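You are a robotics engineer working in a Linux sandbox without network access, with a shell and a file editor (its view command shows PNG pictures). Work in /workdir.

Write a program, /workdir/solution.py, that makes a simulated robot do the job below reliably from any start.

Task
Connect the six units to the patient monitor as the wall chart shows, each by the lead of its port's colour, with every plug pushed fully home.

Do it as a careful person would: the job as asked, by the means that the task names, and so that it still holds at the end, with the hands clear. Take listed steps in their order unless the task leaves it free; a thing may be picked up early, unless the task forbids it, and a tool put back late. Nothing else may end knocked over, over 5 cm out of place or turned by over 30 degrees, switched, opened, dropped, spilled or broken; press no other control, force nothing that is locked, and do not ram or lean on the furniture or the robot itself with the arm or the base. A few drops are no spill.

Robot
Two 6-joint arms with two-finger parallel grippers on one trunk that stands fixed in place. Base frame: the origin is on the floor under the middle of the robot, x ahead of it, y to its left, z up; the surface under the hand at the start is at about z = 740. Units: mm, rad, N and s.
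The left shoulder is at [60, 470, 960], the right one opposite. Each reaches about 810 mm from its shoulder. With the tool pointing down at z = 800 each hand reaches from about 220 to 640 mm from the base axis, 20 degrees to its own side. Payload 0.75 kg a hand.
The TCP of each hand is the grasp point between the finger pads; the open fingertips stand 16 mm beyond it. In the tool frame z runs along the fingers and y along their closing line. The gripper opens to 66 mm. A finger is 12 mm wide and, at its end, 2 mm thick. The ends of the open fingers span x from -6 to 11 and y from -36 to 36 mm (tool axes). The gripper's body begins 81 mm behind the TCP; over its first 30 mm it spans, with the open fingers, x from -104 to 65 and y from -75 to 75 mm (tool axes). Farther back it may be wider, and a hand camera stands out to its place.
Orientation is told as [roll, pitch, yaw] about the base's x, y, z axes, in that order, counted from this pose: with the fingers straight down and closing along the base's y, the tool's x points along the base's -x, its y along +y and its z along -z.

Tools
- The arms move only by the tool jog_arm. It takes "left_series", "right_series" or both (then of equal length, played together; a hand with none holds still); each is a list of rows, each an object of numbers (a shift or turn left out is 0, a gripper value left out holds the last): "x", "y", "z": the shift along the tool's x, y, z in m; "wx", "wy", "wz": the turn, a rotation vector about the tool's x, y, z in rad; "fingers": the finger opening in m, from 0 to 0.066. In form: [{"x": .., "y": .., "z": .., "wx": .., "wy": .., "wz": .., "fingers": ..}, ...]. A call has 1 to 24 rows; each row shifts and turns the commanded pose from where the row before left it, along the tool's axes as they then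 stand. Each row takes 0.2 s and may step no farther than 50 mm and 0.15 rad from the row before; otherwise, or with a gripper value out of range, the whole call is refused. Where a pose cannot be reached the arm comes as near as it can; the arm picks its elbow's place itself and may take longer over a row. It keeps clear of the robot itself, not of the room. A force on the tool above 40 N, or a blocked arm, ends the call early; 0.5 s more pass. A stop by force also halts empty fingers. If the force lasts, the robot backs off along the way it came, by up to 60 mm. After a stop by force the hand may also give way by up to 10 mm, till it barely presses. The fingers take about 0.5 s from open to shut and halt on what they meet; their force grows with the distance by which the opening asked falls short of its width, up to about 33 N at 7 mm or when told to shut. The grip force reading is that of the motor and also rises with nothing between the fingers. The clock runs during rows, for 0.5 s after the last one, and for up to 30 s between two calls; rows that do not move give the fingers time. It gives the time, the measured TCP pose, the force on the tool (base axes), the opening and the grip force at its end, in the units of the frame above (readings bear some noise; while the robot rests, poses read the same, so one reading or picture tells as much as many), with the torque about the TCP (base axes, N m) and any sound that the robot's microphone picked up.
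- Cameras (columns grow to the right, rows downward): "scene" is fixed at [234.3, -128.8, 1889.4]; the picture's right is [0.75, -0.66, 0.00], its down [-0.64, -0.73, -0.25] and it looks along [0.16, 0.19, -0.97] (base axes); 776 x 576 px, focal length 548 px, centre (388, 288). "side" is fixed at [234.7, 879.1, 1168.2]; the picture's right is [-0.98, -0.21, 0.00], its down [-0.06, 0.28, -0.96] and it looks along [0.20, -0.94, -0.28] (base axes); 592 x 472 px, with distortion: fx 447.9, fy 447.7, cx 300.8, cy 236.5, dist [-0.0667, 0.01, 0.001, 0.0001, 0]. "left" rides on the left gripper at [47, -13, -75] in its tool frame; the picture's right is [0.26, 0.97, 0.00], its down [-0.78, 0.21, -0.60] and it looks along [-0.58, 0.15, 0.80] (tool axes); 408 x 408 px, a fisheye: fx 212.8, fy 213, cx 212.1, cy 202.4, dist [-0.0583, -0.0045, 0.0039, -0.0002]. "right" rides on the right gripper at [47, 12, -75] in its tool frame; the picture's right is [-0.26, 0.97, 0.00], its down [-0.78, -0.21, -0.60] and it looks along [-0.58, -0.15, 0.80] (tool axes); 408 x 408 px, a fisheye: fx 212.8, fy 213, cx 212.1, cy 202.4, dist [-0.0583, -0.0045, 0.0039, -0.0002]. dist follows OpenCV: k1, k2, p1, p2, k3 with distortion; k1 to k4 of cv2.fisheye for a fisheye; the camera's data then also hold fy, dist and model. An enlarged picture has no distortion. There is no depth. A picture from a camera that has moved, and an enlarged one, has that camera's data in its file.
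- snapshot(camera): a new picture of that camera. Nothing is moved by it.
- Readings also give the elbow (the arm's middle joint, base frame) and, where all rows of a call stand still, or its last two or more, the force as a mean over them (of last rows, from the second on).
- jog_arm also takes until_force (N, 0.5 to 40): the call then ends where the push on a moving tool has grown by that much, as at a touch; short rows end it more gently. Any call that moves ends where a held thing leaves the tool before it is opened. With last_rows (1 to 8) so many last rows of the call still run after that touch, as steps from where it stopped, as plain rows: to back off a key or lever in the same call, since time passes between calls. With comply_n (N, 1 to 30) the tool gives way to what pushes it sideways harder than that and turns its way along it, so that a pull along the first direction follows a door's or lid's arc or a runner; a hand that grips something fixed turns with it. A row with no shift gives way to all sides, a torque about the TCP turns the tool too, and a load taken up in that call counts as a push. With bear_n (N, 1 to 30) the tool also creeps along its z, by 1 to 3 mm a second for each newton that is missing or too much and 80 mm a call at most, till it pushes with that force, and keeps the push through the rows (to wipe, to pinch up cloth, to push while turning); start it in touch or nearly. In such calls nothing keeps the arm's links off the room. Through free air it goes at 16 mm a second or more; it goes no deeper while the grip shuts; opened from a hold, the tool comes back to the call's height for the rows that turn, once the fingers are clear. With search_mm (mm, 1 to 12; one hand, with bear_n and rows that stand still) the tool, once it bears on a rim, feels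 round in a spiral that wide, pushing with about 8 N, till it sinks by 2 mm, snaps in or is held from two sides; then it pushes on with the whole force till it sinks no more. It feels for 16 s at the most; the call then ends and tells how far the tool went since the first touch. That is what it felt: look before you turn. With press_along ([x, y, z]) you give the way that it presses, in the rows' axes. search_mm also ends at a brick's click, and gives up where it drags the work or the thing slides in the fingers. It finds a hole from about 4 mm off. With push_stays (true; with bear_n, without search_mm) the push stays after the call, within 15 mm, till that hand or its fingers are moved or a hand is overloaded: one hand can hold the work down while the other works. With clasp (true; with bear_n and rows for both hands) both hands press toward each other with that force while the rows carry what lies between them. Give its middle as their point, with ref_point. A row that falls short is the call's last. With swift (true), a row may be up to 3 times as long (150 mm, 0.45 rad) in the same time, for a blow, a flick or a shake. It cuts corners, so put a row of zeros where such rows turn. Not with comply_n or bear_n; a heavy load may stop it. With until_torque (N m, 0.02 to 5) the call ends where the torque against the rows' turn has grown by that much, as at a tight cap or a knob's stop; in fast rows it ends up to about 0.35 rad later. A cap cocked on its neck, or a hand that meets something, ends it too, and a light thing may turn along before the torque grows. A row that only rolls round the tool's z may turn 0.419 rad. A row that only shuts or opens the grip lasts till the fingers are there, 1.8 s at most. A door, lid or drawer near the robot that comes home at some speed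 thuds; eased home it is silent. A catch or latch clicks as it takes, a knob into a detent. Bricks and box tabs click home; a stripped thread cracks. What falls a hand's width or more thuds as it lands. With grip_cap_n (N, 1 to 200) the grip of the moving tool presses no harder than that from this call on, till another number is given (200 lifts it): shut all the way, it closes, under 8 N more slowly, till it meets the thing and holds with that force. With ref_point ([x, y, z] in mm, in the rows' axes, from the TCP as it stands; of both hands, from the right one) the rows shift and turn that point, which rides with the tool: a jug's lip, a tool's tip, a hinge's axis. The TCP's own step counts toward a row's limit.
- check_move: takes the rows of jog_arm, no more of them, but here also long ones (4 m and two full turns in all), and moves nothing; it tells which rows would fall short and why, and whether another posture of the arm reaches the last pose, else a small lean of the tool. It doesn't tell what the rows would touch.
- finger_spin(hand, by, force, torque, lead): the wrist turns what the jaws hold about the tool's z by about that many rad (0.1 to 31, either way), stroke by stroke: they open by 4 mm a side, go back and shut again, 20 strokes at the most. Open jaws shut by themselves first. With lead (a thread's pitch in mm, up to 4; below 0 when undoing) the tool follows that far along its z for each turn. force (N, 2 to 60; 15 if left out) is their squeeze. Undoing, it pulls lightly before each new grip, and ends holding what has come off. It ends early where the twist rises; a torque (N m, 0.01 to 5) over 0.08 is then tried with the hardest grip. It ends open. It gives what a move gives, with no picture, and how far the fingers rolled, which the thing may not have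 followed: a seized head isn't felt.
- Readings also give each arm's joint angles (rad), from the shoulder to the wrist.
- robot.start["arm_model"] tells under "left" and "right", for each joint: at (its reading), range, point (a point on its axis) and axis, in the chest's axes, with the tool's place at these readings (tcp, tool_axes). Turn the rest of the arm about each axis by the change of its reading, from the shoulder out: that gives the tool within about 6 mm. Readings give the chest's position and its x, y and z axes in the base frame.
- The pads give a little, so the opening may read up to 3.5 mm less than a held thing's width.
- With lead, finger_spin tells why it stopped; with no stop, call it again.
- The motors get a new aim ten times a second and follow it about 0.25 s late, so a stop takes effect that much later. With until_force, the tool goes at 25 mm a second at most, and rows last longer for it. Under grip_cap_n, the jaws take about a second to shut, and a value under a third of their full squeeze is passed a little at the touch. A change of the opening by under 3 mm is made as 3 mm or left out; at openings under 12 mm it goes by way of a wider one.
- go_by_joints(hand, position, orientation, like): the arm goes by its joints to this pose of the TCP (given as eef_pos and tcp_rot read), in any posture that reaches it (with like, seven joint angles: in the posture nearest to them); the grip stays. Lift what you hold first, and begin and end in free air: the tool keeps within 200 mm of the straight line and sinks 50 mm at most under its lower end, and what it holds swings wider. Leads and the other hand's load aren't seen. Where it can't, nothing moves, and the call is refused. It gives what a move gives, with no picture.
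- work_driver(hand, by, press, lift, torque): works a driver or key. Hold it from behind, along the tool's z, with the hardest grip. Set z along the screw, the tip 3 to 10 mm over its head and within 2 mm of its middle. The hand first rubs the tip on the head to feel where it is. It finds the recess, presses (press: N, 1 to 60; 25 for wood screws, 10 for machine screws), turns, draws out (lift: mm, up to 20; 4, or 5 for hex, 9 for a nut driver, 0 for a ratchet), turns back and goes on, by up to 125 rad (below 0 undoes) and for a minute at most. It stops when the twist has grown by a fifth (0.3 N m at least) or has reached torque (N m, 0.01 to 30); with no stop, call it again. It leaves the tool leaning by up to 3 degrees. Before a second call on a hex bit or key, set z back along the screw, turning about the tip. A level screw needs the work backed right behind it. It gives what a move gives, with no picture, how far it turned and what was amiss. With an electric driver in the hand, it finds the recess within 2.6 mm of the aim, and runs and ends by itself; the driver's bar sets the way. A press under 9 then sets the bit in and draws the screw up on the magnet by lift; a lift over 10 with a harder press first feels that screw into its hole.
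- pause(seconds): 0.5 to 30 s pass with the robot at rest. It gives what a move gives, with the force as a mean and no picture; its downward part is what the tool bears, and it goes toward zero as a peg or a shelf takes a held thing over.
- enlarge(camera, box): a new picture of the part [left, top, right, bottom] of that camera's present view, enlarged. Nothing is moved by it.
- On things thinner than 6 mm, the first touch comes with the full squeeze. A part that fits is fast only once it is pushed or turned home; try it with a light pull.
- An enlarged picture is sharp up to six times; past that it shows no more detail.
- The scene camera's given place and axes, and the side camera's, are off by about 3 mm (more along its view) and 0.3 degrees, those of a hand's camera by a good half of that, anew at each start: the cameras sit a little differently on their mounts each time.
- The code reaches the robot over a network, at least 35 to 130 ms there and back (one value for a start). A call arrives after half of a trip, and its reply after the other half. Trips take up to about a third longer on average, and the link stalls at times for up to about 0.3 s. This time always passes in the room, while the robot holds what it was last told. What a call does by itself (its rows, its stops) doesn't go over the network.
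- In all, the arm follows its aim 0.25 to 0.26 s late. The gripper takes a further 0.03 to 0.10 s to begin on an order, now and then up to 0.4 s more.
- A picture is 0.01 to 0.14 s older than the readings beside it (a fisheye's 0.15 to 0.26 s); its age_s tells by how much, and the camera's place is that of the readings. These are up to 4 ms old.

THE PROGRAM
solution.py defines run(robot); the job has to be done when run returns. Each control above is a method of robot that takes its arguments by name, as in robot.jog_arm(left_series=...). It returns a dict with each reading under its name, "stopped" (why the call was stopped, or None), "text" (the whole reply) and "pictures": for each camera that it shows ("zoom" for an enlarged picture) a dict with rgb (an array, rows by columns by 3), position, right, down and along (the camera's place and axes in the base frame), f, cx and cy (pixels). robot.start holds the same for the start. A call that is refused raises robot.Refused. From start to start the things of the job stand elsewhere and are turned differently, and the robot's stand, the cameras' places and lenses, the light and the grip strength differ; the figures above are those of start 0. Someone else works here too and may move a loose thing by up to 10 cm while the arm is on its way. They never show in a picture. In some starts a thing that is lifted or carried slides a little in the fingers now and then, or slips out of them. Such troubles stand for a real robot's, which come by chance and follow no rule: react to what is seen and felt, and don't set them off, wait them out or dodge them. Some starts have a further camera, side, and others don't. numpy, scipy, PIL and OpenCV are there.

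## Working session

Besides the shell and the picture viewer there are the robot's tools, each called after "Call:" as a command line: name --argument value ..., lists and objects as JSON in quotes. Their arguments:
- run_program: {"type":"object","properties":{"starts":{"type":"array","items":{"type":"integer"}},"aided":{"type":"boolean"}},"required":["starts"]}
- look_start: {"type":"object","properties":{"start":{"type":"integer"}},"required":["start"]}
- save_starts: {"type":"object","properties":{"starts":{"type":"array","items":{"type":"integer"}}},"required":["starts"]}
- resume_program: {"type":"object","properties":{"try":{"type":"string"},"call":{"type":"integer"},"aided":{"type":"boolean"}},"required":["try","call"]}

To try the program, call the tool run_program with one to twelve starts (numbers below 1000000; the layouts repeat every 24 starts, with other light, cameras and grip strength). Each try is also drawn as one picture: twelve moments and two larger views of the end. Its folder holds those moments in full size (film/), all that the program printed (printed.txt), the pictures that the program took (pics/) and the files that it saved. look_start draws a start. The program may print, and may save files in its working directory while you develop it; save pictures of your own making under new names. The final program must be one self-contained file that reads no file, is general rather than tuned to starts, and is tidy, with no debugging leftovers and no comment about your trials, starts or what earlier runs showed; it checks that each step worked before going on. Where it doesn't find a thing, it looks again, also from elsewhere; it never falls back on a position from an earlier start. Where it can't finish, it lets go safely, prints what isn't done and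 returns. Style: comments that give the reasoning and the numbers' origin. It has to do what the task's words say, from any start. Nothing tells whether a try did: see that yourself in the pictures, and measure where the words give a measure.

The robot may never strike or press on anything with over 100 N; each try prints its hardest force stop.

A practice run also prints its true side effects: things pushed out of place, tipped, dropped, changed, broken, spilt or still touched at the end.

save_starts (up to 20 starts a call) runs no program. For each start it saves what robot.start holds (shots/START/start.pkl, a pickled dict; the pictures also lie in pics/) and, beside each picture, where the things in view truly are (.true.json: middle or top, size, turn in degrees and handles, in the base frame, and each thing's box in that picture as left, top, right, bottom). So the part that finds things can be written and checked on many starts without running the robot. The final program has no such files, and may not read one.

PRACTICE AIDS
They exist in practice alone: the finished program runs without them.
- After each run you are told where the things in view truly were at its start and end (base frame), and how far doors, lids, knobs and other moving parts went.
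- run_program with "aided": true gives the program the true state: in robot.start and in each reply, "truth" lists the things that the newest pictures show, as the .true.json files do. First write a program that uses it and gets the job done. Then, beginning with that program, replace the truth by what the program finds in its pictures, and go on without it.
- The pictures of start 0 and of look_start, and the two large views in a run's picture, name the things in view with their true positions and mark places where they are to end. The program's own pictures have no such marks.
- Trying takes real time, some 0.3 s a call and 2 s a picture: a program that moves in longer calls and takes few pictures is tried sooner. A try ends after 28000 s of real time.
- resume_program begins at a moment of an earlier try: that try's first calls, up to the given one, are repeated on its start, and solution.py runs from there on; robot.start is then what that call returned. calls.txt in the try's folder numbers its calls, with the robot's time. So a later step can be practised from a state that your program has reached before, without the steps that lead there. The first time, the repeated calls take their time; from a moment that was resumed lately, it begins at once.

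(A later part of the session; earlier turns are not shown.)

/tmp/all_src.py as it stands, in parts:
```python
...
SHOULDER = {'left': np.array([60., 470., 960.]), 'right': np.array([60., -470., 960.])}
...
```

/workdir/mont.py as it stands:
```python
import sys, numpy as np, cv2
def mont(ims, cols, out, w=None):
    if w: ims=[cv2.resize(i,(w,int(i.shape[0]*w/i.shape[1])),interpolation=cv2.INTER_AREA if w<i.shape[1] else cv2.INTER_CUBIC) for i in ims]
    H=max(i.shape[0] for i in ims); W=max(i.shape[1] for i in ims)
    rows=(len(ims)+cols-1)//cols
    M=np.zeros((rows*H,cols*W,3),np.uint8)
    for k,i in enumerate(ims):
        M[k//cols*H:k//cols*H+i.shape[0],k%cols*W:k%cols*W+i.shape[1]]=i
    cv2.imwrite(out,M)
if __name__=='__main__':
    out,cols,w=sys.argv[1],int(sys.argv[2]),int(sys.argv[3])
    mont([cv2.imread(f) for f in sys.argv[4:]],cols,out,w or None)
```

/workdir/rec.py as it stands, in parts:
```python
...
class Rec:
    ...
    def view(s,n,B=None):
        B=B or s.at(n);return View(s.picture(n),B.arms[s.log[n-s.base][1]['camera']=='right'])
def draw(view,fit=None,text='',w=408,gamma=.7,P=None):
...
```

```bash
cd /workdir && cat src/m3_arm.py exp/log.py exp/common.py exp/e11.py rec.py nt.sh
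```

```text
from m2_vision import *

# ---------------------------------------------------------------- driving an arm
# The joints are springs with friction. Fitted to command minus reading over many postures: the sag for each
# N m of weight, and the play that friction adds either way (a fixed part, and one for each N m), all in rad.
SAG = np.array([0, 2.2, 2., 12, 5, 0]) / 1e3
PLAY = np.array([2., 3.5, 4.5, 3, 3.5, 3.7]) / 1e3
PLAY_PER_TORQUE = np.array([0, 1.25, 1.2, 0, 0, 0]) / 1e3


class Trouble(Exception):
    """A step did not work; the job goes on by another way."""


class Arm:
    """One arm. q and pose are true values: the readings plus the joints' zero errors (offsets)."""

    def __init__(self, robot, hand):
        self.robot, self.hand, self.side = robot, hand, np.sign(SHOULDER[hand][1])
        self.offsets = np.zeros(6)
        self.read(robot.start)
        self.given_mount = self.mount = inv(self.pose) @ camera_pose(robot.start['pictures'][hand])
        self.lens = robot.start['pictures'][hand]
        self.aim = self.readings.copy()  # the command, as joint readings
        self.slack = np.zeros(6)         # where each joint stands within its play
        self.held = None                 # the pose of a held plug in the tool frame

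    @property
    def q(self):
        return self.readings + self.offsets

    @property
    def pose(self):
        return forward(self.hand, self.q)

    def read(self, reply):
        """The pose reading is finer than the joint readings, which only settle the wrist's posture."""
        h = self.hand
        pose = frame(Rotation.from_euler('xyz', reply[h + '_tcp_rot']).as_matrix() @ DOWN, reply[h + '_eef_pos'])
        q = np.array(reply[h + '_joint angles'])[[0, 1, 3, 4, 5, 6]] * SENSE[h]
        scale = np.array([1, 1, 1, 300, 300, 300])
        J = jacobian(h, q) * scale[:, None]
        self.readings = q + np.linalg.solve(J.T @ J + 900 * np.eye(6), J.T @ (scale * offset(forward(h, q), pose)))
        self.opening = reply[h + '_grip_width']
        self.force = np.array(reply.get(h + '_mean force', reply[h + '_ft_force']), float)
        self.reply = reply

    def give(self, q):
        torque = weight_torque(self.hand, q)
        return -SAG * torque, .9 * (PLAY + PLAY_PER_TORQUE * np.abs(torque))

    def send(self, aims, rest=1, fingers=None):
        """Runs through joint commands as rows, then rests. Fingers close on the way, but open only at its end."""
        aims = list(aims) + [aims[-1] if len(aims) else self.aim] * rest
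        while aims:
            # A call that ends with a straight wrist lets its two roll joints wander, so none is cut there.
            count = len(aims) if len(aims) <= 24 else max(range(16, 25), key=lambda n: min(abs(aims[n - 1][4]), .3))
            rows = []
            for aim in aims[:count]:
                step = offset(forward(self.hand, self.aim), forward(self.hand, aim)) / [1e3, 1e3, 1e3, 1, 1, 1]
                rows.append(dict(zip(('x', 'y', 'z', 'wx', 'wy', 'wz'), step.round(7).tolist())))
                play = self.give(aim)[1]
                self.slack, self.aim = np.clip(self.slack + aim - self.aim, -play, play), aim
            if fingers is not None:
                for row in rows[0 if fingers < self.opening else max(0, len(aims) - rest):]:
                    row['fingers'] = fingers / 1e3
            self.move(self.robot.jog_arm, **{self.hand + '_series': rows})
            aims = aims[count:]

    def steps(self, aims, stride):
        """The joint path through aims, cut into rows of at most stride mm and 0.13 rad."""
        path = [self.aim]
        for aim in aims:
            start = path[-1]
            for n in itertools.count(int(np.abs(aim - start).max() / .2) + 1):
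                qs = np.linspace(start, aim, n + 1)
                R, tcp = links(self.hand, qs)[2:]
                if norm(np.diff(tcp, axis=0)).max() < stride and norm(np.diff(R, axis=0)).max() < .1:
                    break
            path += list(qs[1:])
        return path[1:]

    def swing(self, route, stride=44, **options):
        """Goes through free air by straight stretches in joint space."""
        aims, last = [], self.q
        for q in route:
            sag, play = self.give(q)
            aims.append(q - self.offsets + sag + play * np.clip((q - last) / .02, -1, 1))
            last = q
        self.send(self.steps(aims, stride), **options)

    def follow(self, q, poses):
        """Postures along straight lines from the posture q through the poses; None where the arm cannot follow."""
        path = [q]
        for T in poses:
            start = forward(self.hand, path[-1])
            d = offset(start, T)
            n = int(max(norm(d[:3]) / 15, norm(d[3:]) / .08)) + 1
            for i in range(n):
                path.append(nearest(self.hand, nudge(start, d * (i + 1) / n), path[-1]))
                if path[-1] is None or not self.within(path[-1], .03):
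                    return None
        return path[1:]

    def aims_to(self, T):
        """Commands that go straight to T. They keep the present lead over the arm, and take up the play of each
        joint that has to turn back, so that the tool does not drift sideways while that joint sticks."""
        aims, last, slack, path = [], self.q, self.slack, self.follow(self.q, [T])
        if path is None:
            raise Trouble(f'the {self.hand} arm cannot follow a line')
        lead = self.aim - self.q - self.give(self.q)[0] - slack
        for q in path:
            sag, play = self.give(q)
            slack = slack + (play * np.sign(q - last) - slack) * ramp(np.abs(q - last), .0008, .002)
            aims.append(q + lead + sag + slack)
            last = q
        return aims

    def glide(self, T, stride=16, **options):
        self.send(self.steps(self.aims_to(T), stride), **options)

    def creep(self, T):
        """A short move to T. Rows scatter by a millimetre or two; an absolute command hardly does."""
        self.command(self.aims_to(T)[-1])

    def grip(self, opening):
        self.send([], rest=4, fingers=opening)

    def command(self, aim):
        """Sets the joints' command outright, after which it is known exactly."""
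        T, play = forward(self.hand, aim), self.give(aim)[1]
        angles = Rotation.from_matrix(T[:3, :3] @ DOWN).as_euler('xyz')
        self.slack, self.aim = np.clip(self.slack + aim - self.aim, -play, play), aim
        self.move(self.robot.go_by_joints, hand=self.hand, position=T[:3, 3].tolist(), orientation=angles.tolist(),
                  like=np.insert(aim * SENSE[self.hand], 2, 0).tolist())

    def relax(self):
        """Takes the command back to where the arm is, so that it stops pushing and will not spring forward."""
        self.command(self.readings + self.give(self.q)[0])
        self.slack = np.zeros(6)

    def move(self, control, **arguments):
        try:
            self.read(control(**arguments))
        except self.robot.Refused as refusal:
            raise Trouble(f'a move of the {self.hand} arm was refused: {refusal}') from None
        short = any('out of reach' in key for key in self.reply)
        if self.reply['stopped'] or short or np.abs(self.aim - self.readings).max() > .6:
            self.aim = self.readings.copy()
            raise Trouble(f'the {self.hand} arm was stopped: {self.reply["stopped"] or "out of reach"}')

    def within(self, q, margin=.1):
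        """The shoulder's range limits the reach at table height, so it is used almost to its end."""
        readings, margins = q - self.offsets, margin * np.array([1, .4, 1, 1, 1, 1])
        return ((readings > LOW + margins) & (readings < HIGH - margins)).all(-1)

    def postures(self, T):
        options = (wrap(q - self.offsets) + self.offsets for q in postures(self.hand, T))
        return [q for q in options if self.within(q)]

    def view(self, point=None, radius=40):
        """The whole fisheye picture, or an enlarged one of radius mm round a point."""
        if point is None:
            return View(self.robot.snapshot(camera=self.hand)['pictures'][self.hand], self)
        # The enlargement is a flat picture that takes in all of the box, so the box is found from its corners.
        lens = View(self.lens, self)
        middle = apply(inv(lens.pose), point)
        reach = radius * norm(middle) / middle[2]
        corners = middle + reach * np.array([[-1, -1, 0], [-1, 1, 0], [1, -1, 0], [1, 1, 0]])
        corners = lens.project(apply(lens.pose, corners))
        width = int(lens.size.min())
        half = int(np.clip(np.abs(corners - corners.mean(0)).mean(), width / 12, width / 4))
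        u, v = np.clip(corners.mean(0), half + width / 9, width * 8 / 9 - half).astype(int).tolist()
        reply = self.robot.enlarge(camera=self.hand, box=[u - half, v - half, u + half, v + half])
        return View(reply['pictures']['zoom'], self)


class Push:
    """A straight push: takes a frame of the tool (its nose) along the x axis of the frame line."""
    SOFTNESS = np.array([14., 3, 4, 14, 6, 14]) / 1e3  # rad that each joint gives to a N m
    WAIST_LEAD = .095                                  # at 0.12 rad the robot takes the arm for blocked

    def __init__(self, arm, nose, line):
        self.arm, self.nose, self.line = arm, nose, line
        self.lead = arm.aim - arm.q

    @property
    def point(self):
        return (self.arm.pose @ self.nose)[:3, 3]

    @property
    def tip(self):
        return apply(inv(self.line), self.point)

    def pose(self, depth):
        return along(self.line, depth) @ inv(self.nose)

    def posture(self, depth):
        q = nearest(self.arm.hand, self.pose(depth), self.arm.q)
        if q is None:
            raise Trouble(f'the {self.arm.hand} arm cannot reach so far')
        return q

    def line_up(self, gaps):
        """In even steps forward the joints' friction stays the same, and the lead that it takes can be learnt."""
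        self.arm.glide(self.pose(-gaps[0]))
        self.arm.creep(self.pose(-gaps[1]))
        self.lead = self.arm.aim - self.arm.q
        for gap in gaps[2:]:
            self.arm.command(self.posture(-gap) + self.lead)
            self.lead += .5 * (self.arm.aim - self.arm.q - self.lead)
            note('   gap', gap, self.tip.round(1))  # DEV

    def step(self, length, force, slant=0.):
        """Goes on by length, pressing with force (and slant times as much to the left); gives the way made.

        The waist is twenty times softer than the arm is along its reach, so a command straight ahead would press
        away from the shoulder. Each joint is therefore led by what it gives under the force. What the waist may
        not take of it is made up along the reach.
        """
        depth, point = self.tip[0], self.point
        points, axes, _, _ = links(self.arm.hand, self.arm.q)
        give = self.SOFTNESS[:, None] * np.cross(axes, point - points) * force / 1e3
        outward = (point - points[0]) * [1, 1, 0]
        straight = give @ level(self.line)[:3, :3] @ [1, slant, 0]
        reaching = give @ outward / (outward @ self.line[:3, 0])
        share = self.WAIST_LEAD / max(abs(straight[0]), self.WAIST_LEAD)
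        self.arm.command(self.posture(depth + length) + self.lead + share * straight + (1 - share) * reaching)
        note('   push', length, force, eul(inv(self.line) @ self.arm.pose @ self.nose).round(1), (self.arm.force @ self.line[:3, :3]).round(), '%.2f' % share, self.arm.opening, *extra(self.arm.reply))  # DEV
        return self.tip[0] - depth

    def withdraw(self, length):
        self.arm.relax()
        self.arm.glide(self.pose(self.tip[0] - length))
import pickle,time,traceback,os,io
np.set_printoptions(precision=2,suppress=True,linewidth=200)
class Log:
    def __init__(s,robot): s.robot=robot;s.log=[('start',{},robot.start)];s.start=robot.start;s.Refused=robot.Refused;s.t=0
    def __getattr__(s,n):
        if n.startswith('__'): raise AttributeError(n)
        def f(**k):
            t=time.time();r=getattr(s.robot,n)(**k);s.t+=time.time()-t;s.log.append((n,k,r));return r
        return f
    def save(s):
        for _,_,r in s.log:
            for p in r.get('pictures',{}).values(): p['rgb']=None
        pickle.dump(s.log,open('log.pkl','wb'))
ROBOT=None
def run(robot):
    global ROBOT
    ROBOT=robot=Log(robot);t=time.time()
    try: main(robot)
    finally:
        robot.save();print('calls',len(robot.log)-1,'real %.0f s, in calls %.0f s'%(time.time()-t,robot.t))
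def eul(T): return np.r_[T[:3,3],np.degrees(Rotation.from_matrix(T[:3,:3]).as_euler('xyz'))]
def fromeul(e): return frame(Rotation.from_euler('xyz',np.radians(e[3:])).as_matrix(),e[:3])
BASE=0
def N(): return len(ROBOT.log)-1+BASE
def note(*a):
    with open('notes.txt','a') as f: print(N(),*a,file=f)

def save(B):
    for a in B.arms: a.robot=None
    class P(pickle.Pickler):
        def persistent_id(s,o): return 'BASE' if isinstance(o,np.ndarray) and o.dtype==np.float32 and o.size>100000 and o is not getattr(getattr(B,'survey',0),'rgb',0) else o.__name__ if isinstance(o,type) and globals().get(o.__name__) is o and o.__module__==Arm.__module__ else None
    P(open('state_%d.pkl'%N(),'wb')).dump(B);note('saved')
    r=[r for _,_,r in ROBOT.log if 'left_eef_pos' in r][-1];pickle.dump((r['time'],np.add(r['left_eef_pos'],r['right_eef_pos'])),open('state_%d.key'%N(),'wb'))
    for a in B.arms: a.robot=ROBOT
def restore(run,n):
    global BASE
    class U(pickle.Unpickler):
        def persistent_load(s,p): return globals().get(p,Trouble)
    B=U(open('/workdir/runs/%s/state_%d.pkl'%(run,n),'rb')).load();BASE=n
    for a in B.arms: a.robot=ROBOT
    return B
def extra(r): return [l for l in r['text'].split('\n') if l and not l.startswith(('left_','right_','time','chest','left joints allow','right joints allow','stops so far'))]
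class Abort(Exception): pass
LIMIT=[5]
def trouble_seen(B,t):
    note('TROUBLE',t);print(N(),t);LIMIT[0]-=1
    if LIMIT[0]<=0:
        B.busy.view();raise Abort
def prepare(robot):
    B=Job(robot)
    for a in B.arms: a.command(PARK)
    for a in B.arms:
        B.calibrate(a);B.park(a)
    for a in B.arms:
        B.use(a);B.find_units(a)
    save(B);return B
def say(A,P,col,tag):
    note(tag,eul(inv(P)@along(A.pose@A.held,14+TIP[col])).round(1),'F',(P[:3,:3].T@A.force).round(0),A.opening,*extra(A.reply))
def raw(A,rows,**k):
    A.read(ROBOT.jog_arm(**{A.hand+'_series':rows},**k));A.aim=A.readings.copy()
def watch(P,start=0,cam='side'):
    c=pickle.load(open('/workdir/shots/%d/start.pkl'%start,'rb'))['pictures'][cam]
    X=apply(inv(camera_pose(c)),apply(P,[-10,0,0]));u,v=X[:2]/X[2]*c['f']+[c['cx'],c['cy']]
    ROBOT.enlarge(camera=cam,box=[int(u-49),int(v-39),int(u+49),int(v+39)])
def upto(B,col,name):
    plugs=sorted(B.locate(col),key=lambda T:T[0,3])
    for plug in plugs[::-1 if name=='monitor' else 1]:
        way=B.way_in(col,plug,name)
        if way: break
    A=way[0];B.pick(col,plug,*way);B.inspect(A,col);B.carry(A,col,*B.approach(A,A.held,col,name));B.inspect(A,col);B.sight_port(A,col,name);save(B);return A
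def again(robot):
    """the saved state that belongs to the moment this run resumes at"""
    import glob
    best=None
    for f in sorted(glob.glob('/workdir/runs/*/state_*.key')):
        k=pickle.load(open(f,'rb'))
        d=abs(k[0]-robot.start['time'])+np.abs(np.array(k[1])-robot.start['left_eef_pos']-np.array(robot.start['right_eef_pos'])).sum()
        if best is None or d<=best[0]: best=d,f
    f=best[1];print('restored',f[14:],'%.1f'%best[0]);return restore(f.split('/')[-2],int(f.split('_')[-1][:-4]))
def main(robot):
    fresh=robot.start['time']<1
    B=Job(robot) if fresh else again(robot)
    B.proud=getattr(B,'proud',set());B.colours=getattr(B,'sequence',None) or B.colours
    try:
        if fresh: B.prepare()
        if B.survey is None: B.back_up_devices();B.insist(B.sort_leads)
        B.connect_all()
        for y in (300,0,-300)[::int(B.busy.side)]: B.overlook(y)
        B.finish()
    except Abort: pass
    finally: print('home',len(B.home),B.proud)
"""offline access to a run: Rec(run).view(call) / .state(call) with the classes of src/"""
import sys,pickle,glob,re,copy,cv2,numpy as np
from mont import mont
src=''.join(re.sub(r'^from (\w+) import \*\n+','',open(f).read(),flags=re.M)+'\n' for f in sorted(glob.glob('/workdir/src/m*.py'))+['/workdir/exp/log.py'])
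open('/tmp/all_src.py','w').write(src);exec(compile(src,'/tmp/all_src.py','exec'))
def note(*a): pass
class U(pickle.Unpickler):
    def persistent_load(s,p): return globals().get(p,Trouble)
class Rec:
    def __init__(s,run):
        s.dir=f'/workdir/runs/{run}';s.log=pickle.load(open(s.dir+'/log.pkl','rb'))
        m=re.search(r'restored (\S+)/state_(\d+)',open(s.dir+'/printed.txt').read());s.base=int(m.group(2)) if m else 0
        s.states={int(f.split('_')[-1][:-4]):f for f in glob.glob(s.dir+'/state_*.pkl')}
        if m: s.states.setdefault(s.base,f'/workdir/runs/{m.group(1)}/state_{s.base}.pkl')
        s.notes=[l.rstrip('\n') for l in open(s.dir+'/notes.txt')]
    def calls(s,pattern): return [int(l.split()[0]) for l in s.notes if re.search(pattern,l)]
    def state(s,n): return U(open(s.states[max([k for k in s.states if k<=n] or [min(s.states)])],'rb')).load()
    def colour(s,n): return [l.split()[2] for l in s.notes if re.match(r'\d+ (WAY|ROUND)',l) and int(l.split()[0])<=n][-1]
    def at(s,n):
        B=s.state(n);r=[r for _,_,r in s.log[:n-s.base+1] if 'left_eef_pos' in r][-1]
        for a in B.arms: a.read(r)
        return B
    def picture(s,n):
        p=dict(list(s.log[n-s.base][2]['pictures'].values())[0])
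        if p['rgb'] is None:
            fs=sorted(glob.glob(s.dir+'/pics/*.png'),key=lambda f:int(f.split('/')[-1].split('_')[0]))
            after=sum(len(r.get('pictures',{})) for _,_,r in s.log[n-s.base:]);p['rgb']=cv2.imread(fs[-after])[:,:,::-1]
        if p['rgb'].ndim<3: p['rgb']=cv2.imdecode(p['rgb'],1)
        return p
    def view(s,n,B=None):
        B=B or s.at(n);return View(s.picture(n),B.arms[s.log[n-s.base][1]['camera']=='right'])
def draw(view,fit=None,text='',w=408,gamma=.7,P=None):
    im=(255*np.clip(view.rgb[:,:,::-1]/220,0,1)**gamma).astype(np.uint8);k=w/im.shape[1];im=cv2.resize(im,None,fx=k,fy=k,interpolation=cv2.INTER_CUBIC)
    dot=lambda p,c:cv2.circle(im,tuple(np.clip((np.array(p)+.5)*k*8-4,-9999,99999).astype(int).tolist()),int(8*max(1,k*.7)),c,-1,cv2.LINE_AA,3)
    if fit is not None and hasattr(fit,'debug'):
        Q,edges,normals,good,seen=fit.debug
        for p,e,n,g,s in zip(view.project(apply(fit.pose,Q)),edges,normals,good,seen):
            dot(p,(255,128,0) if not s else (0,255,0) if g and abs((p-e)@n)<1.5 else (255,0,255))
    for p in [] if P is None else view.project(P): dot(p,(255,255,0))
    im=im[::-1,::-1].copy();cv2.putText(im,text,(4,16),0,.5,(0,0,0),3);cv2.putText(im,text,(4,16),0,.5,(0,255,255),1);return im
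#!/bin/bash
# nt.sh RUN from to [extra grep -v pattern]
awk -v a=$2 -v b=${3:-99999} '$1>=a && $1<=b' runs/$1/notes.txt | grep -v "  gap \|saved\|skew\|grip off${4:+\\|$4}" | sed 's/\[ */[/g; s/ *\]/]/g; s/\. / /g; s/\.\]/]/g; s/  */ /g' | cut -c1-170
```

```bash
cd /workdir; cat sv.py; for s in 0 2 10; do echo == $s; grep -n -B8 "shut on [0-2] mm" runs/036_start$s/notes.txt | cut -d- -f2- | grep -v "  fit\|saved" | sed 's/\[ */[/g; s/  */ /g' | cut -c1-150; done
```

```text
"""sv.py cols width RUN:[calls] ...: surveys as plans centred on given y (call or (call,y))"""
from rec import *
def plan_of(R,n,yc,w,half=250):
    v=R.view(n)
    if yc is None: yc=v.on_level(v.c[None],745)[0,1]
    y,x=np.meshgrid(np.arange(yc+half,yc-half,-1.),np.arange(580,170,-1.));uv=v.project(np.stack([x,y,745+0*x],-1))
    im=(255*np.clip(v.sample(uv,v.rgb)[:,:,::-1]*v.inside(uv)[...,None]/235,0,1)**.8).astype(np.uint8)
    im=cv2.resize(im,(w,w*410//(2*half)),interpolation=cv2.INTER_AREA);cv2.putText(im,'%s %d y=%d'%(R.dir[-7:],n,yc),(4,14),0,.45,(0,255,255),1);return im
ims=[]
for a in sys.argv[3:]:
    run,cs=a.split(':');R=Rec(run);have=[i+R.base for i,(n,k,r) in enumerate(R.log) if n=='snapshot' and k['camera'] in SHOULDER]
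    for c in eval(cs):
        c,y=c if isinstance(c,tuple) else (c,None)
        ims.append(plan_of(R,max(h for h in have if h<=c),y,int(sys.argv[2])))
mont(ims,int(sys.argv[1]),'v/a.png')
== 0
165 ROUND orange monitor [482. 26. 746. -1. -1. -104.] left [30. 0. 28. 2.] [482. 26. -64.] pivot
169 standoff 138 0.99 [0.4 -0.6 0.6 0.1 1.1 0.7] [482. 26. 747. -1. -0. -104.]
169 beside 1.02
171 near 130 1.00 [-0.1 -0.2 0.2 0.6 -0.1 0.1] [481.4 25.7 746.9 -0.1 -0. -103.5]
174 shut 0.0 of 21.1 5.0
132:174 TROUBLE the fingers shut on 0 mm, not on the orange plug alone
-
292 shut 17.3 of 18.0 1
296 shut 17.0 of 18.0 5.0
299 in hand 108 0.99 [-9.8 0.6 -0.3 -0.5 -0. -2. ] 17.0
299 ASKEW [474. 147. 746. 0. 0. -11.]
306 shut 17.0 of 18.0 1
309 in hand 147 0.95 [-11.4 -0.8 1. -0.1 1.1 4.2] 17.0
309 ASKEW [472. 146. 746. 0. 0. -5.]
315 shut 2.4 of 18.0 1
212:315 TROUBLE the fingers shut on 2 mm, not on the yellow plug alone
== 2
224 port orange 96 1.00 [3.16 -2.76 0.77 0.02 0.05 1.06]
227 ROUND orange orange [340. -92. 745. 2. 0. -125.] right [0. 0. -12. 2.] [404. -112. -105.] pivot
230 standoff 97 0.99 [-0.1 -0.2 1.1 -1.6 1. 0.1] [340. -92. 746. -0. 1. -125.]
230 beside 0.1
232 near 144 1.00 [0.1 0.3 0.9 0.3 -1.2 0.2] [339.8 -92.5 746.7 0.1 0. -124.4]
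235 shut 17.0 of 19.8 1.5
242 shut 1.9 of 18.0 1
185:242 TROUBLE the fingers shut on 2 mm, not on the orange plug alone
== 10
179 port orange 96 1.00 [4.3 5.17 0.59 0. 0.02 -2.22]
182 ROUND orange orange [390. -192. 745. -1. -1. -121.] right [0. 0. 0. 2.] [419. -198. -101.] pivot
185 standoff 102 0.97 [1.2 0.1 1.7 0.4 0.7 0.3] [390. -193. 747. -1. -0. -120.]
185 beside 0.13
187 near 104 1.00 [0.1 0.1 0.2 -0.1 -0.8 0.1] [389.6 -192.8 746.8 -0.6 -0.7 -120.2]
189 shut 16.8 of 18.0 1.5
196 shut 2.2 of 18.0 1
142:196 TROUBLE the fingers shut on 2 mm, not on the orange plug alone
-
442 ROUND red monitor [492. 101. 746. 2. -0. 77.] left [0. 0. -12. 2.] [467. -16. 37.] 
444 standoff 130 0.87 [0.4 0.7 0.2 -1.5 1.1 -0.2] [491. 101. 746. 0. 1. 77.]
444 beside 1.09
446 near 126 0.87 [-0.3 0.1 0.3 0.3 -0.3 0.1] [491. 101.2 746.3 0.2 0.8 76.6]
449 shut 2.2 of 19.8 5.0
315:449 TROUBLE the fingers shut on 2 mm, not on the red plug alone
```

```bash
cd /workdir && cat > pv.py <<'E'
"""pv.py cols width RUN:[calls] ...: the pictures taken at (or last before) these calls"""
from rec import *
ims=[]
for a in sys.argv[3:]:
    run,cs=a.split(':');R=Rec(run);have=[i+R.base for i,(n,k,r) in enumerate(R.log) if n in('snapshot','enlarge') and k['camera'] in SHOULDER]
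    for c in eval(cs):
        for n in ([h for h in have if c[0]<=h<=c[1]] if isinstance(c,tuple) else [max(h for h in have if h<=c)]):
            ims.append(draw(R.view(n),None,'%s %d'%(run[4:],n),int(sys.argv[2])))
mont(ims,int(sys.argv[1]),'v/a.png')
E
export OMP_NUM_THREADS=1; ./nt.sh 036_start0 160 460 "push\|  fit\| port "; python3 pv.py 4 340 "036_start0:[169,171,(285,312)]" "036_start10:[444,446]"
```

```text
162 harm {'yel>ora': 1.5, 'red>yel': 3.6, 'red>blu': 2.0, 'blu>yel': 2.0, 'gre>ora': 2.0}
162 ORDER ('orange', 'yellow', 'blue', 'red', 'black', 'green')
165 ROUND orange monitor [482 26 746 -1 -1 -104] left [30 0 28 2] [482 26 -64] pivot
169 standoff 138 0.99 [0.4 -0.6 0.6 0.1 1.1 0.7] [482 26 747 -1 -0 -104]
169 beside 1.02
171 near 130 1.00 [-0.1 -0.2 0.2 0.6 -0.1 0.1] [481.4 25.7 746.9 -0.1 -0 -103.5]
174 shut 0.0 of 21.1 5.0
174 TROUBLE the fingers shut on 0 mm, not on the orange plug alone
182 ROUND orange orange [438 38 745 -2 -1 -104] right [-25 0 0 2] [384 -106 -104] pivot
186 standoff 96 1.00 [0.8 0.5 0.9 1.8 0.7 0.7] [438 37 746 -0 -0 -104]
186 beside 0.8
188 near 94 0.98 [0.4 -0.1 0.2 -0 0.4 -0] [437.7 36.3 746.5 -0.4 0 -103.6]
190 shut 16.7 of 18.0 5.0
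197 shut 17.0 of 18.0 1
201 in hand 97 0.94 [-12.7 0.6 -0.5 -0.8 -2.2 -0.4] 17.0
201 ASKEW [456 -120 746 0 0 -9]
207 shut 17.0 of 18.0 1
210 in hand 92 0.97 [-2.8 0.6 3.5 0.7 3.9 -1.3] 17.0
212 in hand 94 0.99 [0.3 -0.1 -0.1 -0.1 0.1 -0.1] 17.0
231 HOME orange orange [30.4 -0.8 -0.8] roll 0
240 WAY orange monitor [463 -63 746 1 1 24] right [45 0 0 1] 
242 standoff 95 0.99 [-0.3 1.3 -0.2 -0.5 -2.3 0.3] [462 -62 746 0 -1 24]
242 beside 0.08
244 near 83 1.00 [-0.8 0.2 0.7 -0.6 1.3 -0.3] [461.6 -62.5 746.3 -0.1 -0.2 23.7]
247 shut 16.7 of 18.0 1
250 in hand 110 1.00 [-0.1 0.5 0.3 0.2 0.1 0.3] 16.7
268 HOME orange monitor [30.9 -0.1 -0.6] roll 0
276 ROUND yellow monitor [391 115 740 -1 1 96] left [20 0 0 2] [420 110 56] pivot
279 standoff 101 0.98 [0.9 0.7 6.4 1.6 -2.3 -0.1] [390 115 746 0 -1 96]
279 beside 0.12
281 near 98 0.99 [-0.1 0.1 0.2 -0.8 -0.7 -0.1] [389.7 115.2 746.7 -0.3 -1.1 95.5]
284 shut 16.7 of 18.0 1.5
292 shut 17.3 of 18.0 1
296 shut 17.0 of 18.0 5.0
299 in hand 108 0.99 [-9.8 0.6 -0.3 -0.5 -0 -2] 17.0
299 ASKEW [474 147 746 0 0 -11]
306 shut 17.0 of 18.0 1
309 in hand 147 0.95 [-11.4 -0.8 1 -0.1 1.1 4.2] 17.0
309 ASKEW [472 146 746 0 0 -5]
315 shut 2.4 of 18.0 1
315 TROUBLE the fingers shut on 2 mm, not on the yellow plug alone
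328 WAY yellow monitor [428 142 751 -40 -7 -24] left [45 0 40 1] 
331 standoff 132 1.00 [0.7 -1.4 0.7 1 -0.9 -1.3] [428 141 753 -39 -8 -24]
331 beside 0.07
333 near 119 0.99 [-0.3 0 -0.1 0.6 0.1 0.2] [427.9 141.3 752.8 -38.7 -8.2 -24.1]
336 shut 21.3 of 21.1 1
340 shut 21.3 of 21.1 5.0
340 TROUBLE the fingers shut on 21 mm, not on the yellow plug alone
358 TUG yellow [428 142 751 -40 -7 -24] [389 157 746 0 0 170] left [20 0 0 2] [399 217 746 0 0 170]
367 cable 2.7
382 WAY yellow monitor [424 203 746 -68 -8 -12] left [45 0 90 1] 
384 standoff 87 1.00 [1.5 -7.5 0.5 -0.4 -0.3 -3.6] [424 201 753 -68 -12 -13]
384 beside 1.19
386 near 69 0.99 [0 -0.7 -0.2 0.4 -0.3 0.7] [423.2 200.5 753.8 -68 -11 -11.9]
388 shut 12.7 of 14.0 5.0
391 in hand 98 0.96 [0.2 0.2 0.1 -0.1 0.1 -0.9] 12.7
411 HOME yellow monitor [31 0.7 -0.2] roll 0
431 TROUBLE no loose yellow plug was found
450 TROUBLE no loose yellow plug was found
```

View /workdir/v/a.png

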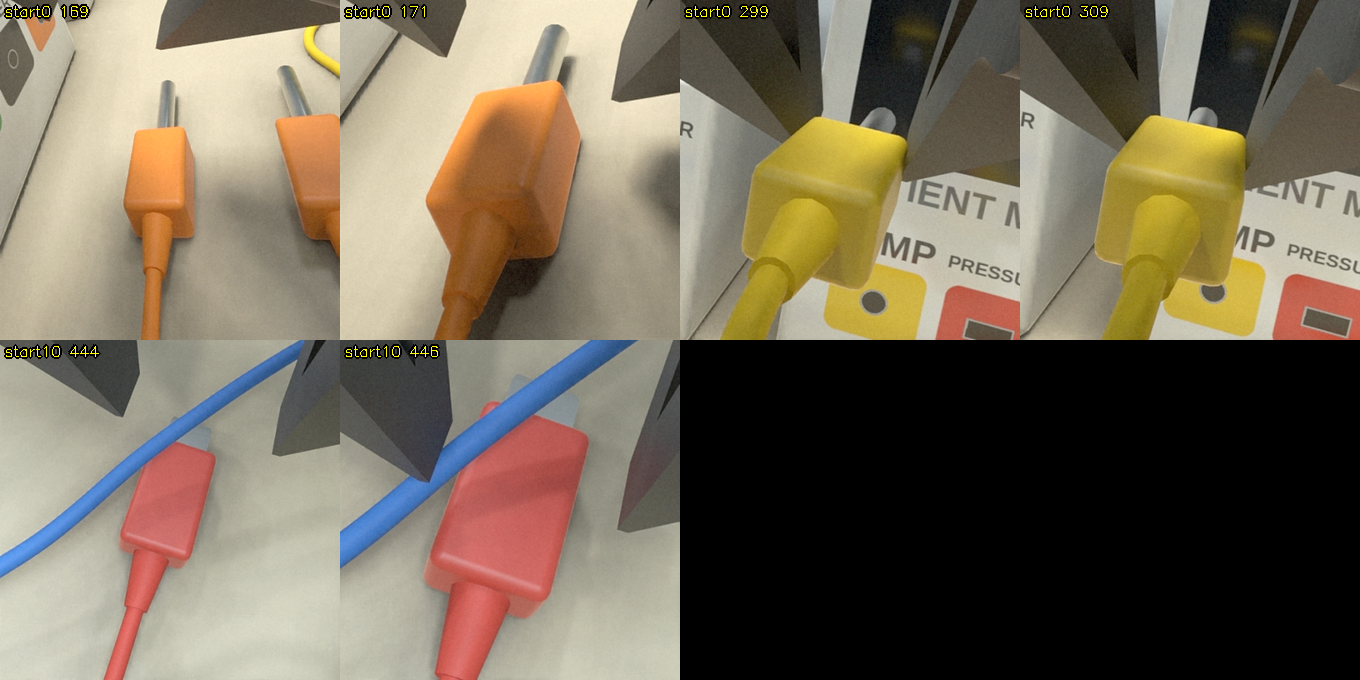

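```bash
cd /workdir && export OMP_NUM_THREADS=1; ./nt.sh 036_start4 140 340 "push\| port \|  fit [rbgy]" | cut -c1-130; python3 sv.py 3 450 "036_start4:[(175,-80),(222,-80),(240,-80),(267,-80),(300,-80),(336,-80)]"
```

```text
144 fit orange 84 0.88 [448, 38, 748, -1, 3, -127]
147 harm {'yel>ora': 1.9, 'red>blu': 3.2, 'red>ora': 1.7, 'blu>ora': 2.0, 'gre>bla': 3.8}
147 ORDER ('orange', 'yellow', 'blue', 'red', 'black', 'green')
150 fit orange 136 0.94 [412, 66, 748, -1, -1, -128]
150 fit orange 119 0.83 [449, 38, 748, -1, -1, -128]
150 fit orange 52 0.54 [469, 84, 750, 63, 9, 70]
151 fit orange 119 0.84 [449, 38, 748, -1, -1, -128]
151 fit orange 42 0.40 [494, 123, 751, 62, 12, 62]
154 fit orange 116 0.81 [450, 39, 748, -2, -1, -128]
154 fit orange 47 0.68 [431, 110, 752, 72, 13, 71]
155 fit orange 114 0.80 [450, 39, 748, -1, -1, -128]
155 fit orange 47 0.55 [492, 166, 752, 61, 25, 82]
156 fit orange 128 0.90 [450, 39, 748, -2, -1, -128]
156 ROUND orange monitor [450 39 748 -2 -1 -128] left [0 0 28 2] [450 39 -68] pivot
160 standoff 113 1.00 [1.7 -0.1 0.6 1.2 1.8 1.3] [449 38 749 -1 1 -127]
160 beside 0.88
162 near 116 1.00 [-0.5 0 0.1 0.9 0.1 0.1] [448.9 38.4 749 0.5 0.9 -126.7]
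165 shut 17.4 of 21.1 5.0
173 shut 16.9 of 18.0 1
177 in hand 102 0.94 [-0.4 0.3 2.6 -0.3 -0.1 -1.6] 16.9
199 HOME orange monitor [29.9 -1.9 0.4] roll -15
209 fit orange 103 0.87 [416, -59, 763, -56, -9, 49]
209 WAY orange orange [416 -59 763 -56 -9 49] right [45 0 56 1] 
211 standoff 75 0.93 [-1.2 8 -15.2 56 8.4 2.8] [423 -63 747 1 -2 44]
211 ROUND orange orange [423 -63 747 1 -2 44] right [30 0 -12 2] [393 -57 44] pivot
213 standoff 98 0.98 [-0.3 -0.4 -0 -0.1 0.5 -0.1] [423 -63 747 0 -1 44]
213 beside 1.3
215 near 94 1.00 [-0.2 0.3 0.7 0 0.6 -0.3] [422.4 -63.3 748 0.4 -0.6 43.2]
218 shut 16.9 of 19.8 5.0
225 shut 16.9 of 18.0 1
228 in hand 46 0.40 [12.3 0.2 -2.3 0.8 -29.8 -0.1] 16.9
228 TROUBLE the orange plug is not seen in the fingers
239 fit orange 54 0.61 [390, -189, 741, -75, 8, -38]
239 fit orange 36 0.39 [371, -156, 747, 97, 0, 148]
239 fit orange 34 0.31 [414, -126, 748, 1, -1, -133]
240 fit orange 56 0.63 [390, -189, 741, -74, 7, -38]
240 fit orange 37 0.41 [372, -156, 744, 97, -8, 148]
240 fit orange 43 0.65 [431, -109, 744, 59, 21, 23]
241 fit orange 49 0.45 [444, -104, 748, 73, 8, -1]
241 fit orange 33 0.33 [398, -145, 748, 0, -1, 54]
244 fit orange 80 0.58 [389, -184, 752, -12, 10, -61]
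244 fit orange 33 0.37 [369, -159, 744, 23, -20, 151]
244 fit orange 47 0.60 [419, -118, 746, 58, 23, 29]
245 fit orange 80 0.59 [389, -185, 751, -14, 8, -62]
245 fit orange 33 0.32 [372, -151, 748, 1, 0, -31]
245 fit orange 49 0.55 [427, -111, 752, 58, 12, 18]
246 fit orange 52 0.73 [447, -109, 741, 73, 8, -3]
246 fit orange 32 0.30 [396, -148, 748, 0, -1, 54]
246 fit orange 46 0.52 [420, -115, 750, 58, 21, 27]
249 fit orange 51 0.37 [393, -181, 755, -21, 9, -47]
249 fit orange 65 0.45 [374, -151, 738, 54, 27, 126]
249 fit orange 47 0.55 [406, -115, 761, 75, 19, 46]
250 fit orange 50 0.36 [391, -182, 755, 58, 8, -54]
250 fit orange 74 0.50 [373, -150, 738, 80, 22, 128]
250 fit orange 47 0.81 [438, -96, 760, -76, 20, 6]
251 fit orange 56 0.40 [386, -183, 765, 57, 7, -56]
251 fit orange 53 0.54 [367, -156, 756, 78, -14, 130]
251 fit orange 53 0.84 [447, -88, 740, -77, 22, 8]
252 fit orange 51 0.47 [393, -181, 756, -32, 19, -41]
252 fit orange 55 0.57 [366, -153, 759, 58, -10, 139]
252 fit orange 48 0.75 [443, -92, 751, -76, 12, 4]
253 fit orange 77 0.53 [386, -183, 759, -3, 7, -62]
253 fit orange 80 0.54 [373, -150, 738, 80, 23, 128]
253 fit orange 53 0.84 [447, -88, 740, -78, 22, 8]
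256 fit orange 66 0.73 [387, -181, 758, -12, 13, -61]
256 fit orange 37 0.47 [381, -168, 748, 46, -21, 81]
256 fit orange 56 0.74 [433, -114, 760, 55, 8, -10]
257 fit orange 59 0.66 [387, -181, 758, -9, 13, -61]
257 fit orange 47 0.40 [376, -162, 765, 37, -30, 100]
257 fit orange 51 0.55 [436, -119, 749, 55, -1, 2]
258 fit orange 54 0.67 [394, -176, 756, -28, 27, -53]
258 fit orange 40 0.48 [369, -163, 745, -64, -13, 142]
258 fit orange 55 0.72 [438, -118, 751, 56, 8, -9]
261 fit orange 52 0.37 [394, -184, 747, -3, 0, 7]
261 fit orange 64 0.48 [375, -179, 759, 47, 10, 85]
261 fit orange 68 0.48 [368, -144, 759, 88, 17, -147]
262 fit orange 58 0.42 [394, -184, 747, -2, 0, 5]
262 fit orange 61 0.46 [374, -176, 758, 40, 8, 82]
262 fit orange 51 0.74 [441, -79, 751, -63, 11, 13]
267 TROUBLE the orange plug lies out of reach
283 TROUBLE the orange lead cannot be taken by its cable
289 fit orange 78 0.55 [391, -186, 746, -14, 3, -63]
289 fit orange 41 0.42 [371, -154, 743, 88, 1, 144]
289 fit orange 28 0.31 [418, -116, 748, 1, -1, -136]
290 fit orange 79 0.56 [391, -186, 746, -14, 3, -63]
290 fit orange 44 0.34 [368, -159, 743, -75, -20, 132]
290 fit orange 42 0.68 [423, -106, 757, 67, 12, 23]
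291 fit orange 50 0.51 [399, -135, 746, -65, 24, -116]
291 fit orange 52 0.69 [442, -105, 742, 77, 9, -2]
292 fit orange 78 0.55 [391, -186, 746, -14, 3, -63]
292 fit orange 42 0.43 [371, -154, 743, 88, 1, 144]
292 fit orange 55 0.74 [442, -105, 742, 77, 9, -2]
295 fit orange 47 0.64 [393, -176, 756, -66, 20, -32]
295 fit orange 41 0.39 [369, -160, 745, -73, -11, 135]
295 fit orange 30 0.45 [420, -120, 748, 1, -1, -137]
296 fit orange 47 0.64 [393, -176, 756, -65, 20, -32]
296 fit orange 42 0.41 [370, -160, 745, -72, -10, 134]
296 fit orange 44 0.62 [412, -113, 764, 58, 22, 27]
297 fit orange 38 0.61 [442, -108, 754, 77, 10, -7]
297 fit orange 33 0.31 [399, -144, 748, -1, -1, 54]
300 fit orange 57 0.44 [390, -183, 749, -4, 5, -63]
300 fit orange 70 0.48 [372, -150, 738, 81, 21, 129]
300 fit orange 48 0.72 [408, -112, 755, 79, 21, 47]
301 fit orange 71 0.52 [386, -183, 759, -13, 21, -57]
301 fit orange 71 0.49 [372, -150, 739, 81, 21, 129]
301 fit orange 44 0.49 [401, -121, 754, -75, -9, -129]
302 fit orange 73 0.53 [386, -183, 759, -13, 21, -57]
302 fit orange 74 0.51 [371, -150, 739, 81, 21, 129]
302 fit orange 40 0.48 [402, -123, 745, -72, -20, -130]
303 fit orange 46 0.65 [366, -155, 752, 44, 22, 115]
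303 fit orange 37 0.38 [378, -136, 748, -3, 0, 60]
303 fit orange 45 0.83 [387, -177, 761, -59, 19, -20]
304 fit orange 55 0.40 [391, -183, 763, 0, 28, -35]
304 fit orange 74 0.51 [371, -150, 739, 81, 21, 129]
304 fit orange 45 0.50 [405, -119, 745, -75, -9, -129]
307 fit orange 65 0.68 [393, -193, 741, -14, 5, -61]
307 fit orange 45 0.37 [377, -163, 766, -61, -20, 92]
307 fit orange 51 0.61 [428, -124, 743, 44, 21, 5]
308 fit orange 65 0.68 [393, -193, 741, -16, 5, -61]
308 fit orange 50 0.40 [382, -174, 748, -42, -20, 94]
308 fit orange 44 0.52 [426, -118, 754, 51, 3, 15]
311 fit orange 43 0.50 [387, -183, 753, -28, 28, -52]
311 fit orange 19 0.66 [380, -193, 764, 7, -20, -115]
312 fit orange 48 0.55 [382, -192, 766, 50, 26, -48]
312 fit orange 18 0.55 [381, -192, 762, 7, -20, -119]
313 fit orange 49 0.56 [382, -192, 766, 49, 26, -49]
313 fit orange 18 0.56 [382, -192, 762, 7, -20, -118]
314 fit orange 43 0.49 [386, -186, 758, 51, 26, -49]
314 fit orange 19 0.43 [389, -184, 749, 0, 0, -127]
314 fit orange 50 0.82 [370, -149, 748, 29, 31, 98]
315 fit orange 45 0.56 [392, -179, 744, -70, 27, -55]
315 fit orange 43 0.49 [379, -186, 761, 32, 20, -153]
320 TROUBLE no loose orange plug was found
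336 TROUBLE the orange lead cannot be taken by its cable
```

View /workdir/v/a.png

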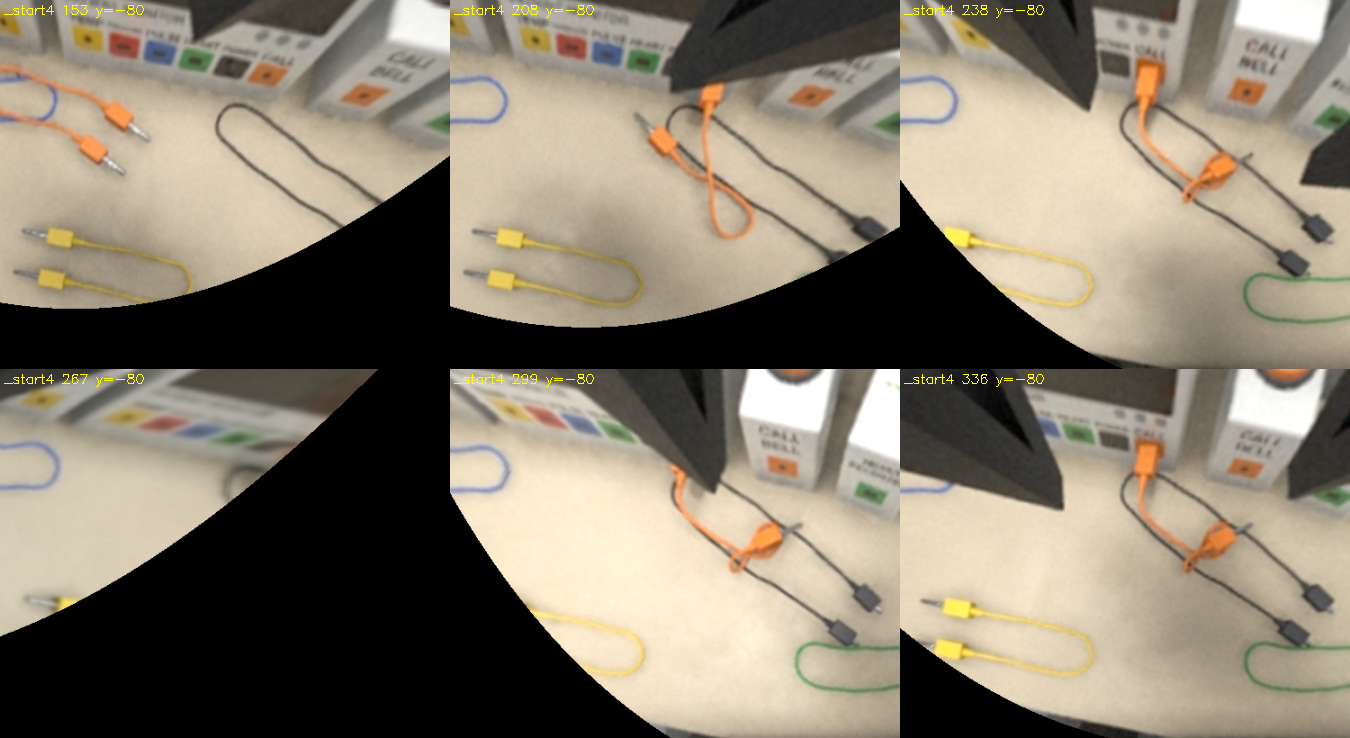

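```bash
cd /workdir && export OMP_NUM_THREADS=1; ./nt.sh 036_start3 150 300 "  fit\| port " | cut -c1-140 | tail -48; python3 pv.py 4 340 "036_start4:[213,228,239,301]" "036_start3:[(250,268)]"
```

```text
196 push 4 2 [11.2 -0.1 0.3 -0.1 -0.1 0.1] [-11 11 7] 1.00 16.8
197 push 4 2 [14.4 -0.1 -0 -0 -0 0.3] [-12 12 8] 1.00 16.8
198 push 4 2 [17.6 -0 0 -0 -0 0.4] [-12 11 7] 1.00 16.8
199 push 4 2 [19.5 0.3 -0.1 -0.1 0.1 0.7] [-16 14 10] 1.00 16.8
200 push 4 2 [20.1 -0.1 -0.1 0 0.2 0.8] [-18 15 11] 1.00 16.8
201 push 1.5 7 [20.8 -0.4 0 -0.2 0.1 0.7] [-13 4 5] 1.00 16.8
202 push 1.5 12 [21.4 -0.6 0.1 0 0.2 0.3] [-21 10 7] 1.00 16.8
203 push 1.5 17 [24.5 -0.6 -0 0.4 0.2 -0.4] [-16 7 2] 0.82 16.8
204 push 1.5 17 [26.8 -0.6 0.3 0.4 -0.2 -0.5] [-20 9 3] 0.82 16.8
205 push 1.5 17 [29.8 -0.7 0.1 0 -0 -0.3] [-21 12 3] 0.82 16.8
206 push 1.5 17 [31.6 -0.9 0.3 0 -0 -0.1] [-24 13 5] 0.82 16.8 heard: snap
206 HOME orange monitor [31.6 -0.9 0.3] roll -15
216 WAY orange orange [420 -75 746 -0 2 19] right [45 0 0 1] 
218 standoff 95 0.98 [-0.2 0.8 2 0.4 -3.7 1] [419 -74 748 0 -2 20]
218 beside 0.95
220 near 82 1.00 [-0.9 0.6 1.3 -0.2 1.5 -0.1] [418.2 -74.2 749.4 0.3 -0.3 19.8]
223 shut 17.0 of 18.0 5.0
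226 in hand 104 0.95 [7.3 0.2 0.2 0.7 0 1.7] 17.0
228 in hand 98 0.90 [0.1 0 -0 0 -0.1 0.3] 17.0
240 push 4 2 [3.9 -0.1 0.7 0.2 -0.1 -0] [-4 -6 3] 1.00 17.0
241 push 4 2 [10.2 -0.7 0.3 0.2 -0 -0] [-4 -5 3] 1.00 17.0
242 push 4 2 [12.8 0.3 0.3 0.2 -0.1 0.1] [-9 -9 5] 1.00 17.0
243 push 4 2 [13.2 0.7 0 0.3 -0 0.2] [-12 -11 7] 1.00 16.8
244 push 1.5 7 [13.6 1.6 -0.6 0.2 -0 0.3] [-11 -7 5] 1.00 16.8
245 push 1.5 12 [17.2 0.5 -0.5 -0.1 -0.1 0.6] [-13 -5 2] 1.00 16.8
246 push 1.5 12 [18.7 0.8 -0.5 -0.1 -0.1 0.7] [-18 -10 5] 1.00 16.8
247 push 1.5 12 [18.8 0.9 -0.5 -0.4 0 0.7] [-20 -14 6] 1.00 16.8
248 push 1.5 17 [18.7 1.2 -0.6 -0.4 0.1 0.7] [-24 -12 6] 1.00 16.8
249 push 1.5 20 [23 1.8 -0.1 -0.3 -0.1 0.8] [-19 -10 1] 1.00 16.8
250 push 1.5 20 [26.5 0.5 0.1 -0.5 -0.2 0.8] [-23 -10 2] 1.00 16.8
251 push 1.5 20 [28.1 1.1 -0 -0.5 -0.2 0.7] [-26 -12 4] 1.00 16.8
252 push 0.5 20 [28.2 1.1 -0 -0.5 -0.2 0.7] [-26 -14 4] 1.00 16.8
253 push 0.5 23 [28.6 1.5 -0.2 -0.5 -0.1 0.9] [-30 -11 6] 1.00 16.8
254 push 0.5 26 [28.6 1.9 0 -0.3 -0.1 0.8] [-33 -16 4] 0.92 16.8
255 push 0.5 29 [28.6 3.2 0 -0.1 -0 0.8] [-35 -17 4] 0.82 16.8
255 STUCK orange orange [28.6 3.2 0] roll 0
260 CHECK orange orange 88 0.77 [-2.8 -0 -0 0.8 0 0.2] 1.00
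262 CHECK orange orange 98 0.85 [-2.8 0.2 -0 0.3 -0 0.1] 1.00
268 shut 19.3 of 18.0 5.0
268 TROUBLE the fingers shut on 19 mm, not on the orange plug alone
275 ROUND yellow monitor [319 10 745 -3 -2 61] left [20 0 0 2] [353 36 41] pivot
278 standoff 100 0.98 [0.4 0.4 1.9 2.5 0.1 -0.5] [319 10 747 -1 -2 61]
278 beside 0.1
280 near 98 0.99 [-0 0.1 0.2 -0.2 -0.1 -0.1] [318.9 10.2 747.5 -0.5 -1 60.6]
283 shut 16.8 of 18.0 1.5
291 shut 16.8 of 18.0 1
294 in hand 95 0.87 [-5.6 -0.1 0.8 -0.3 0.1 -1.5] 16.8
296 in hand 95 0.88 [-0.2 -0.1 0.1 0 -0 -0.2] 16.8
```

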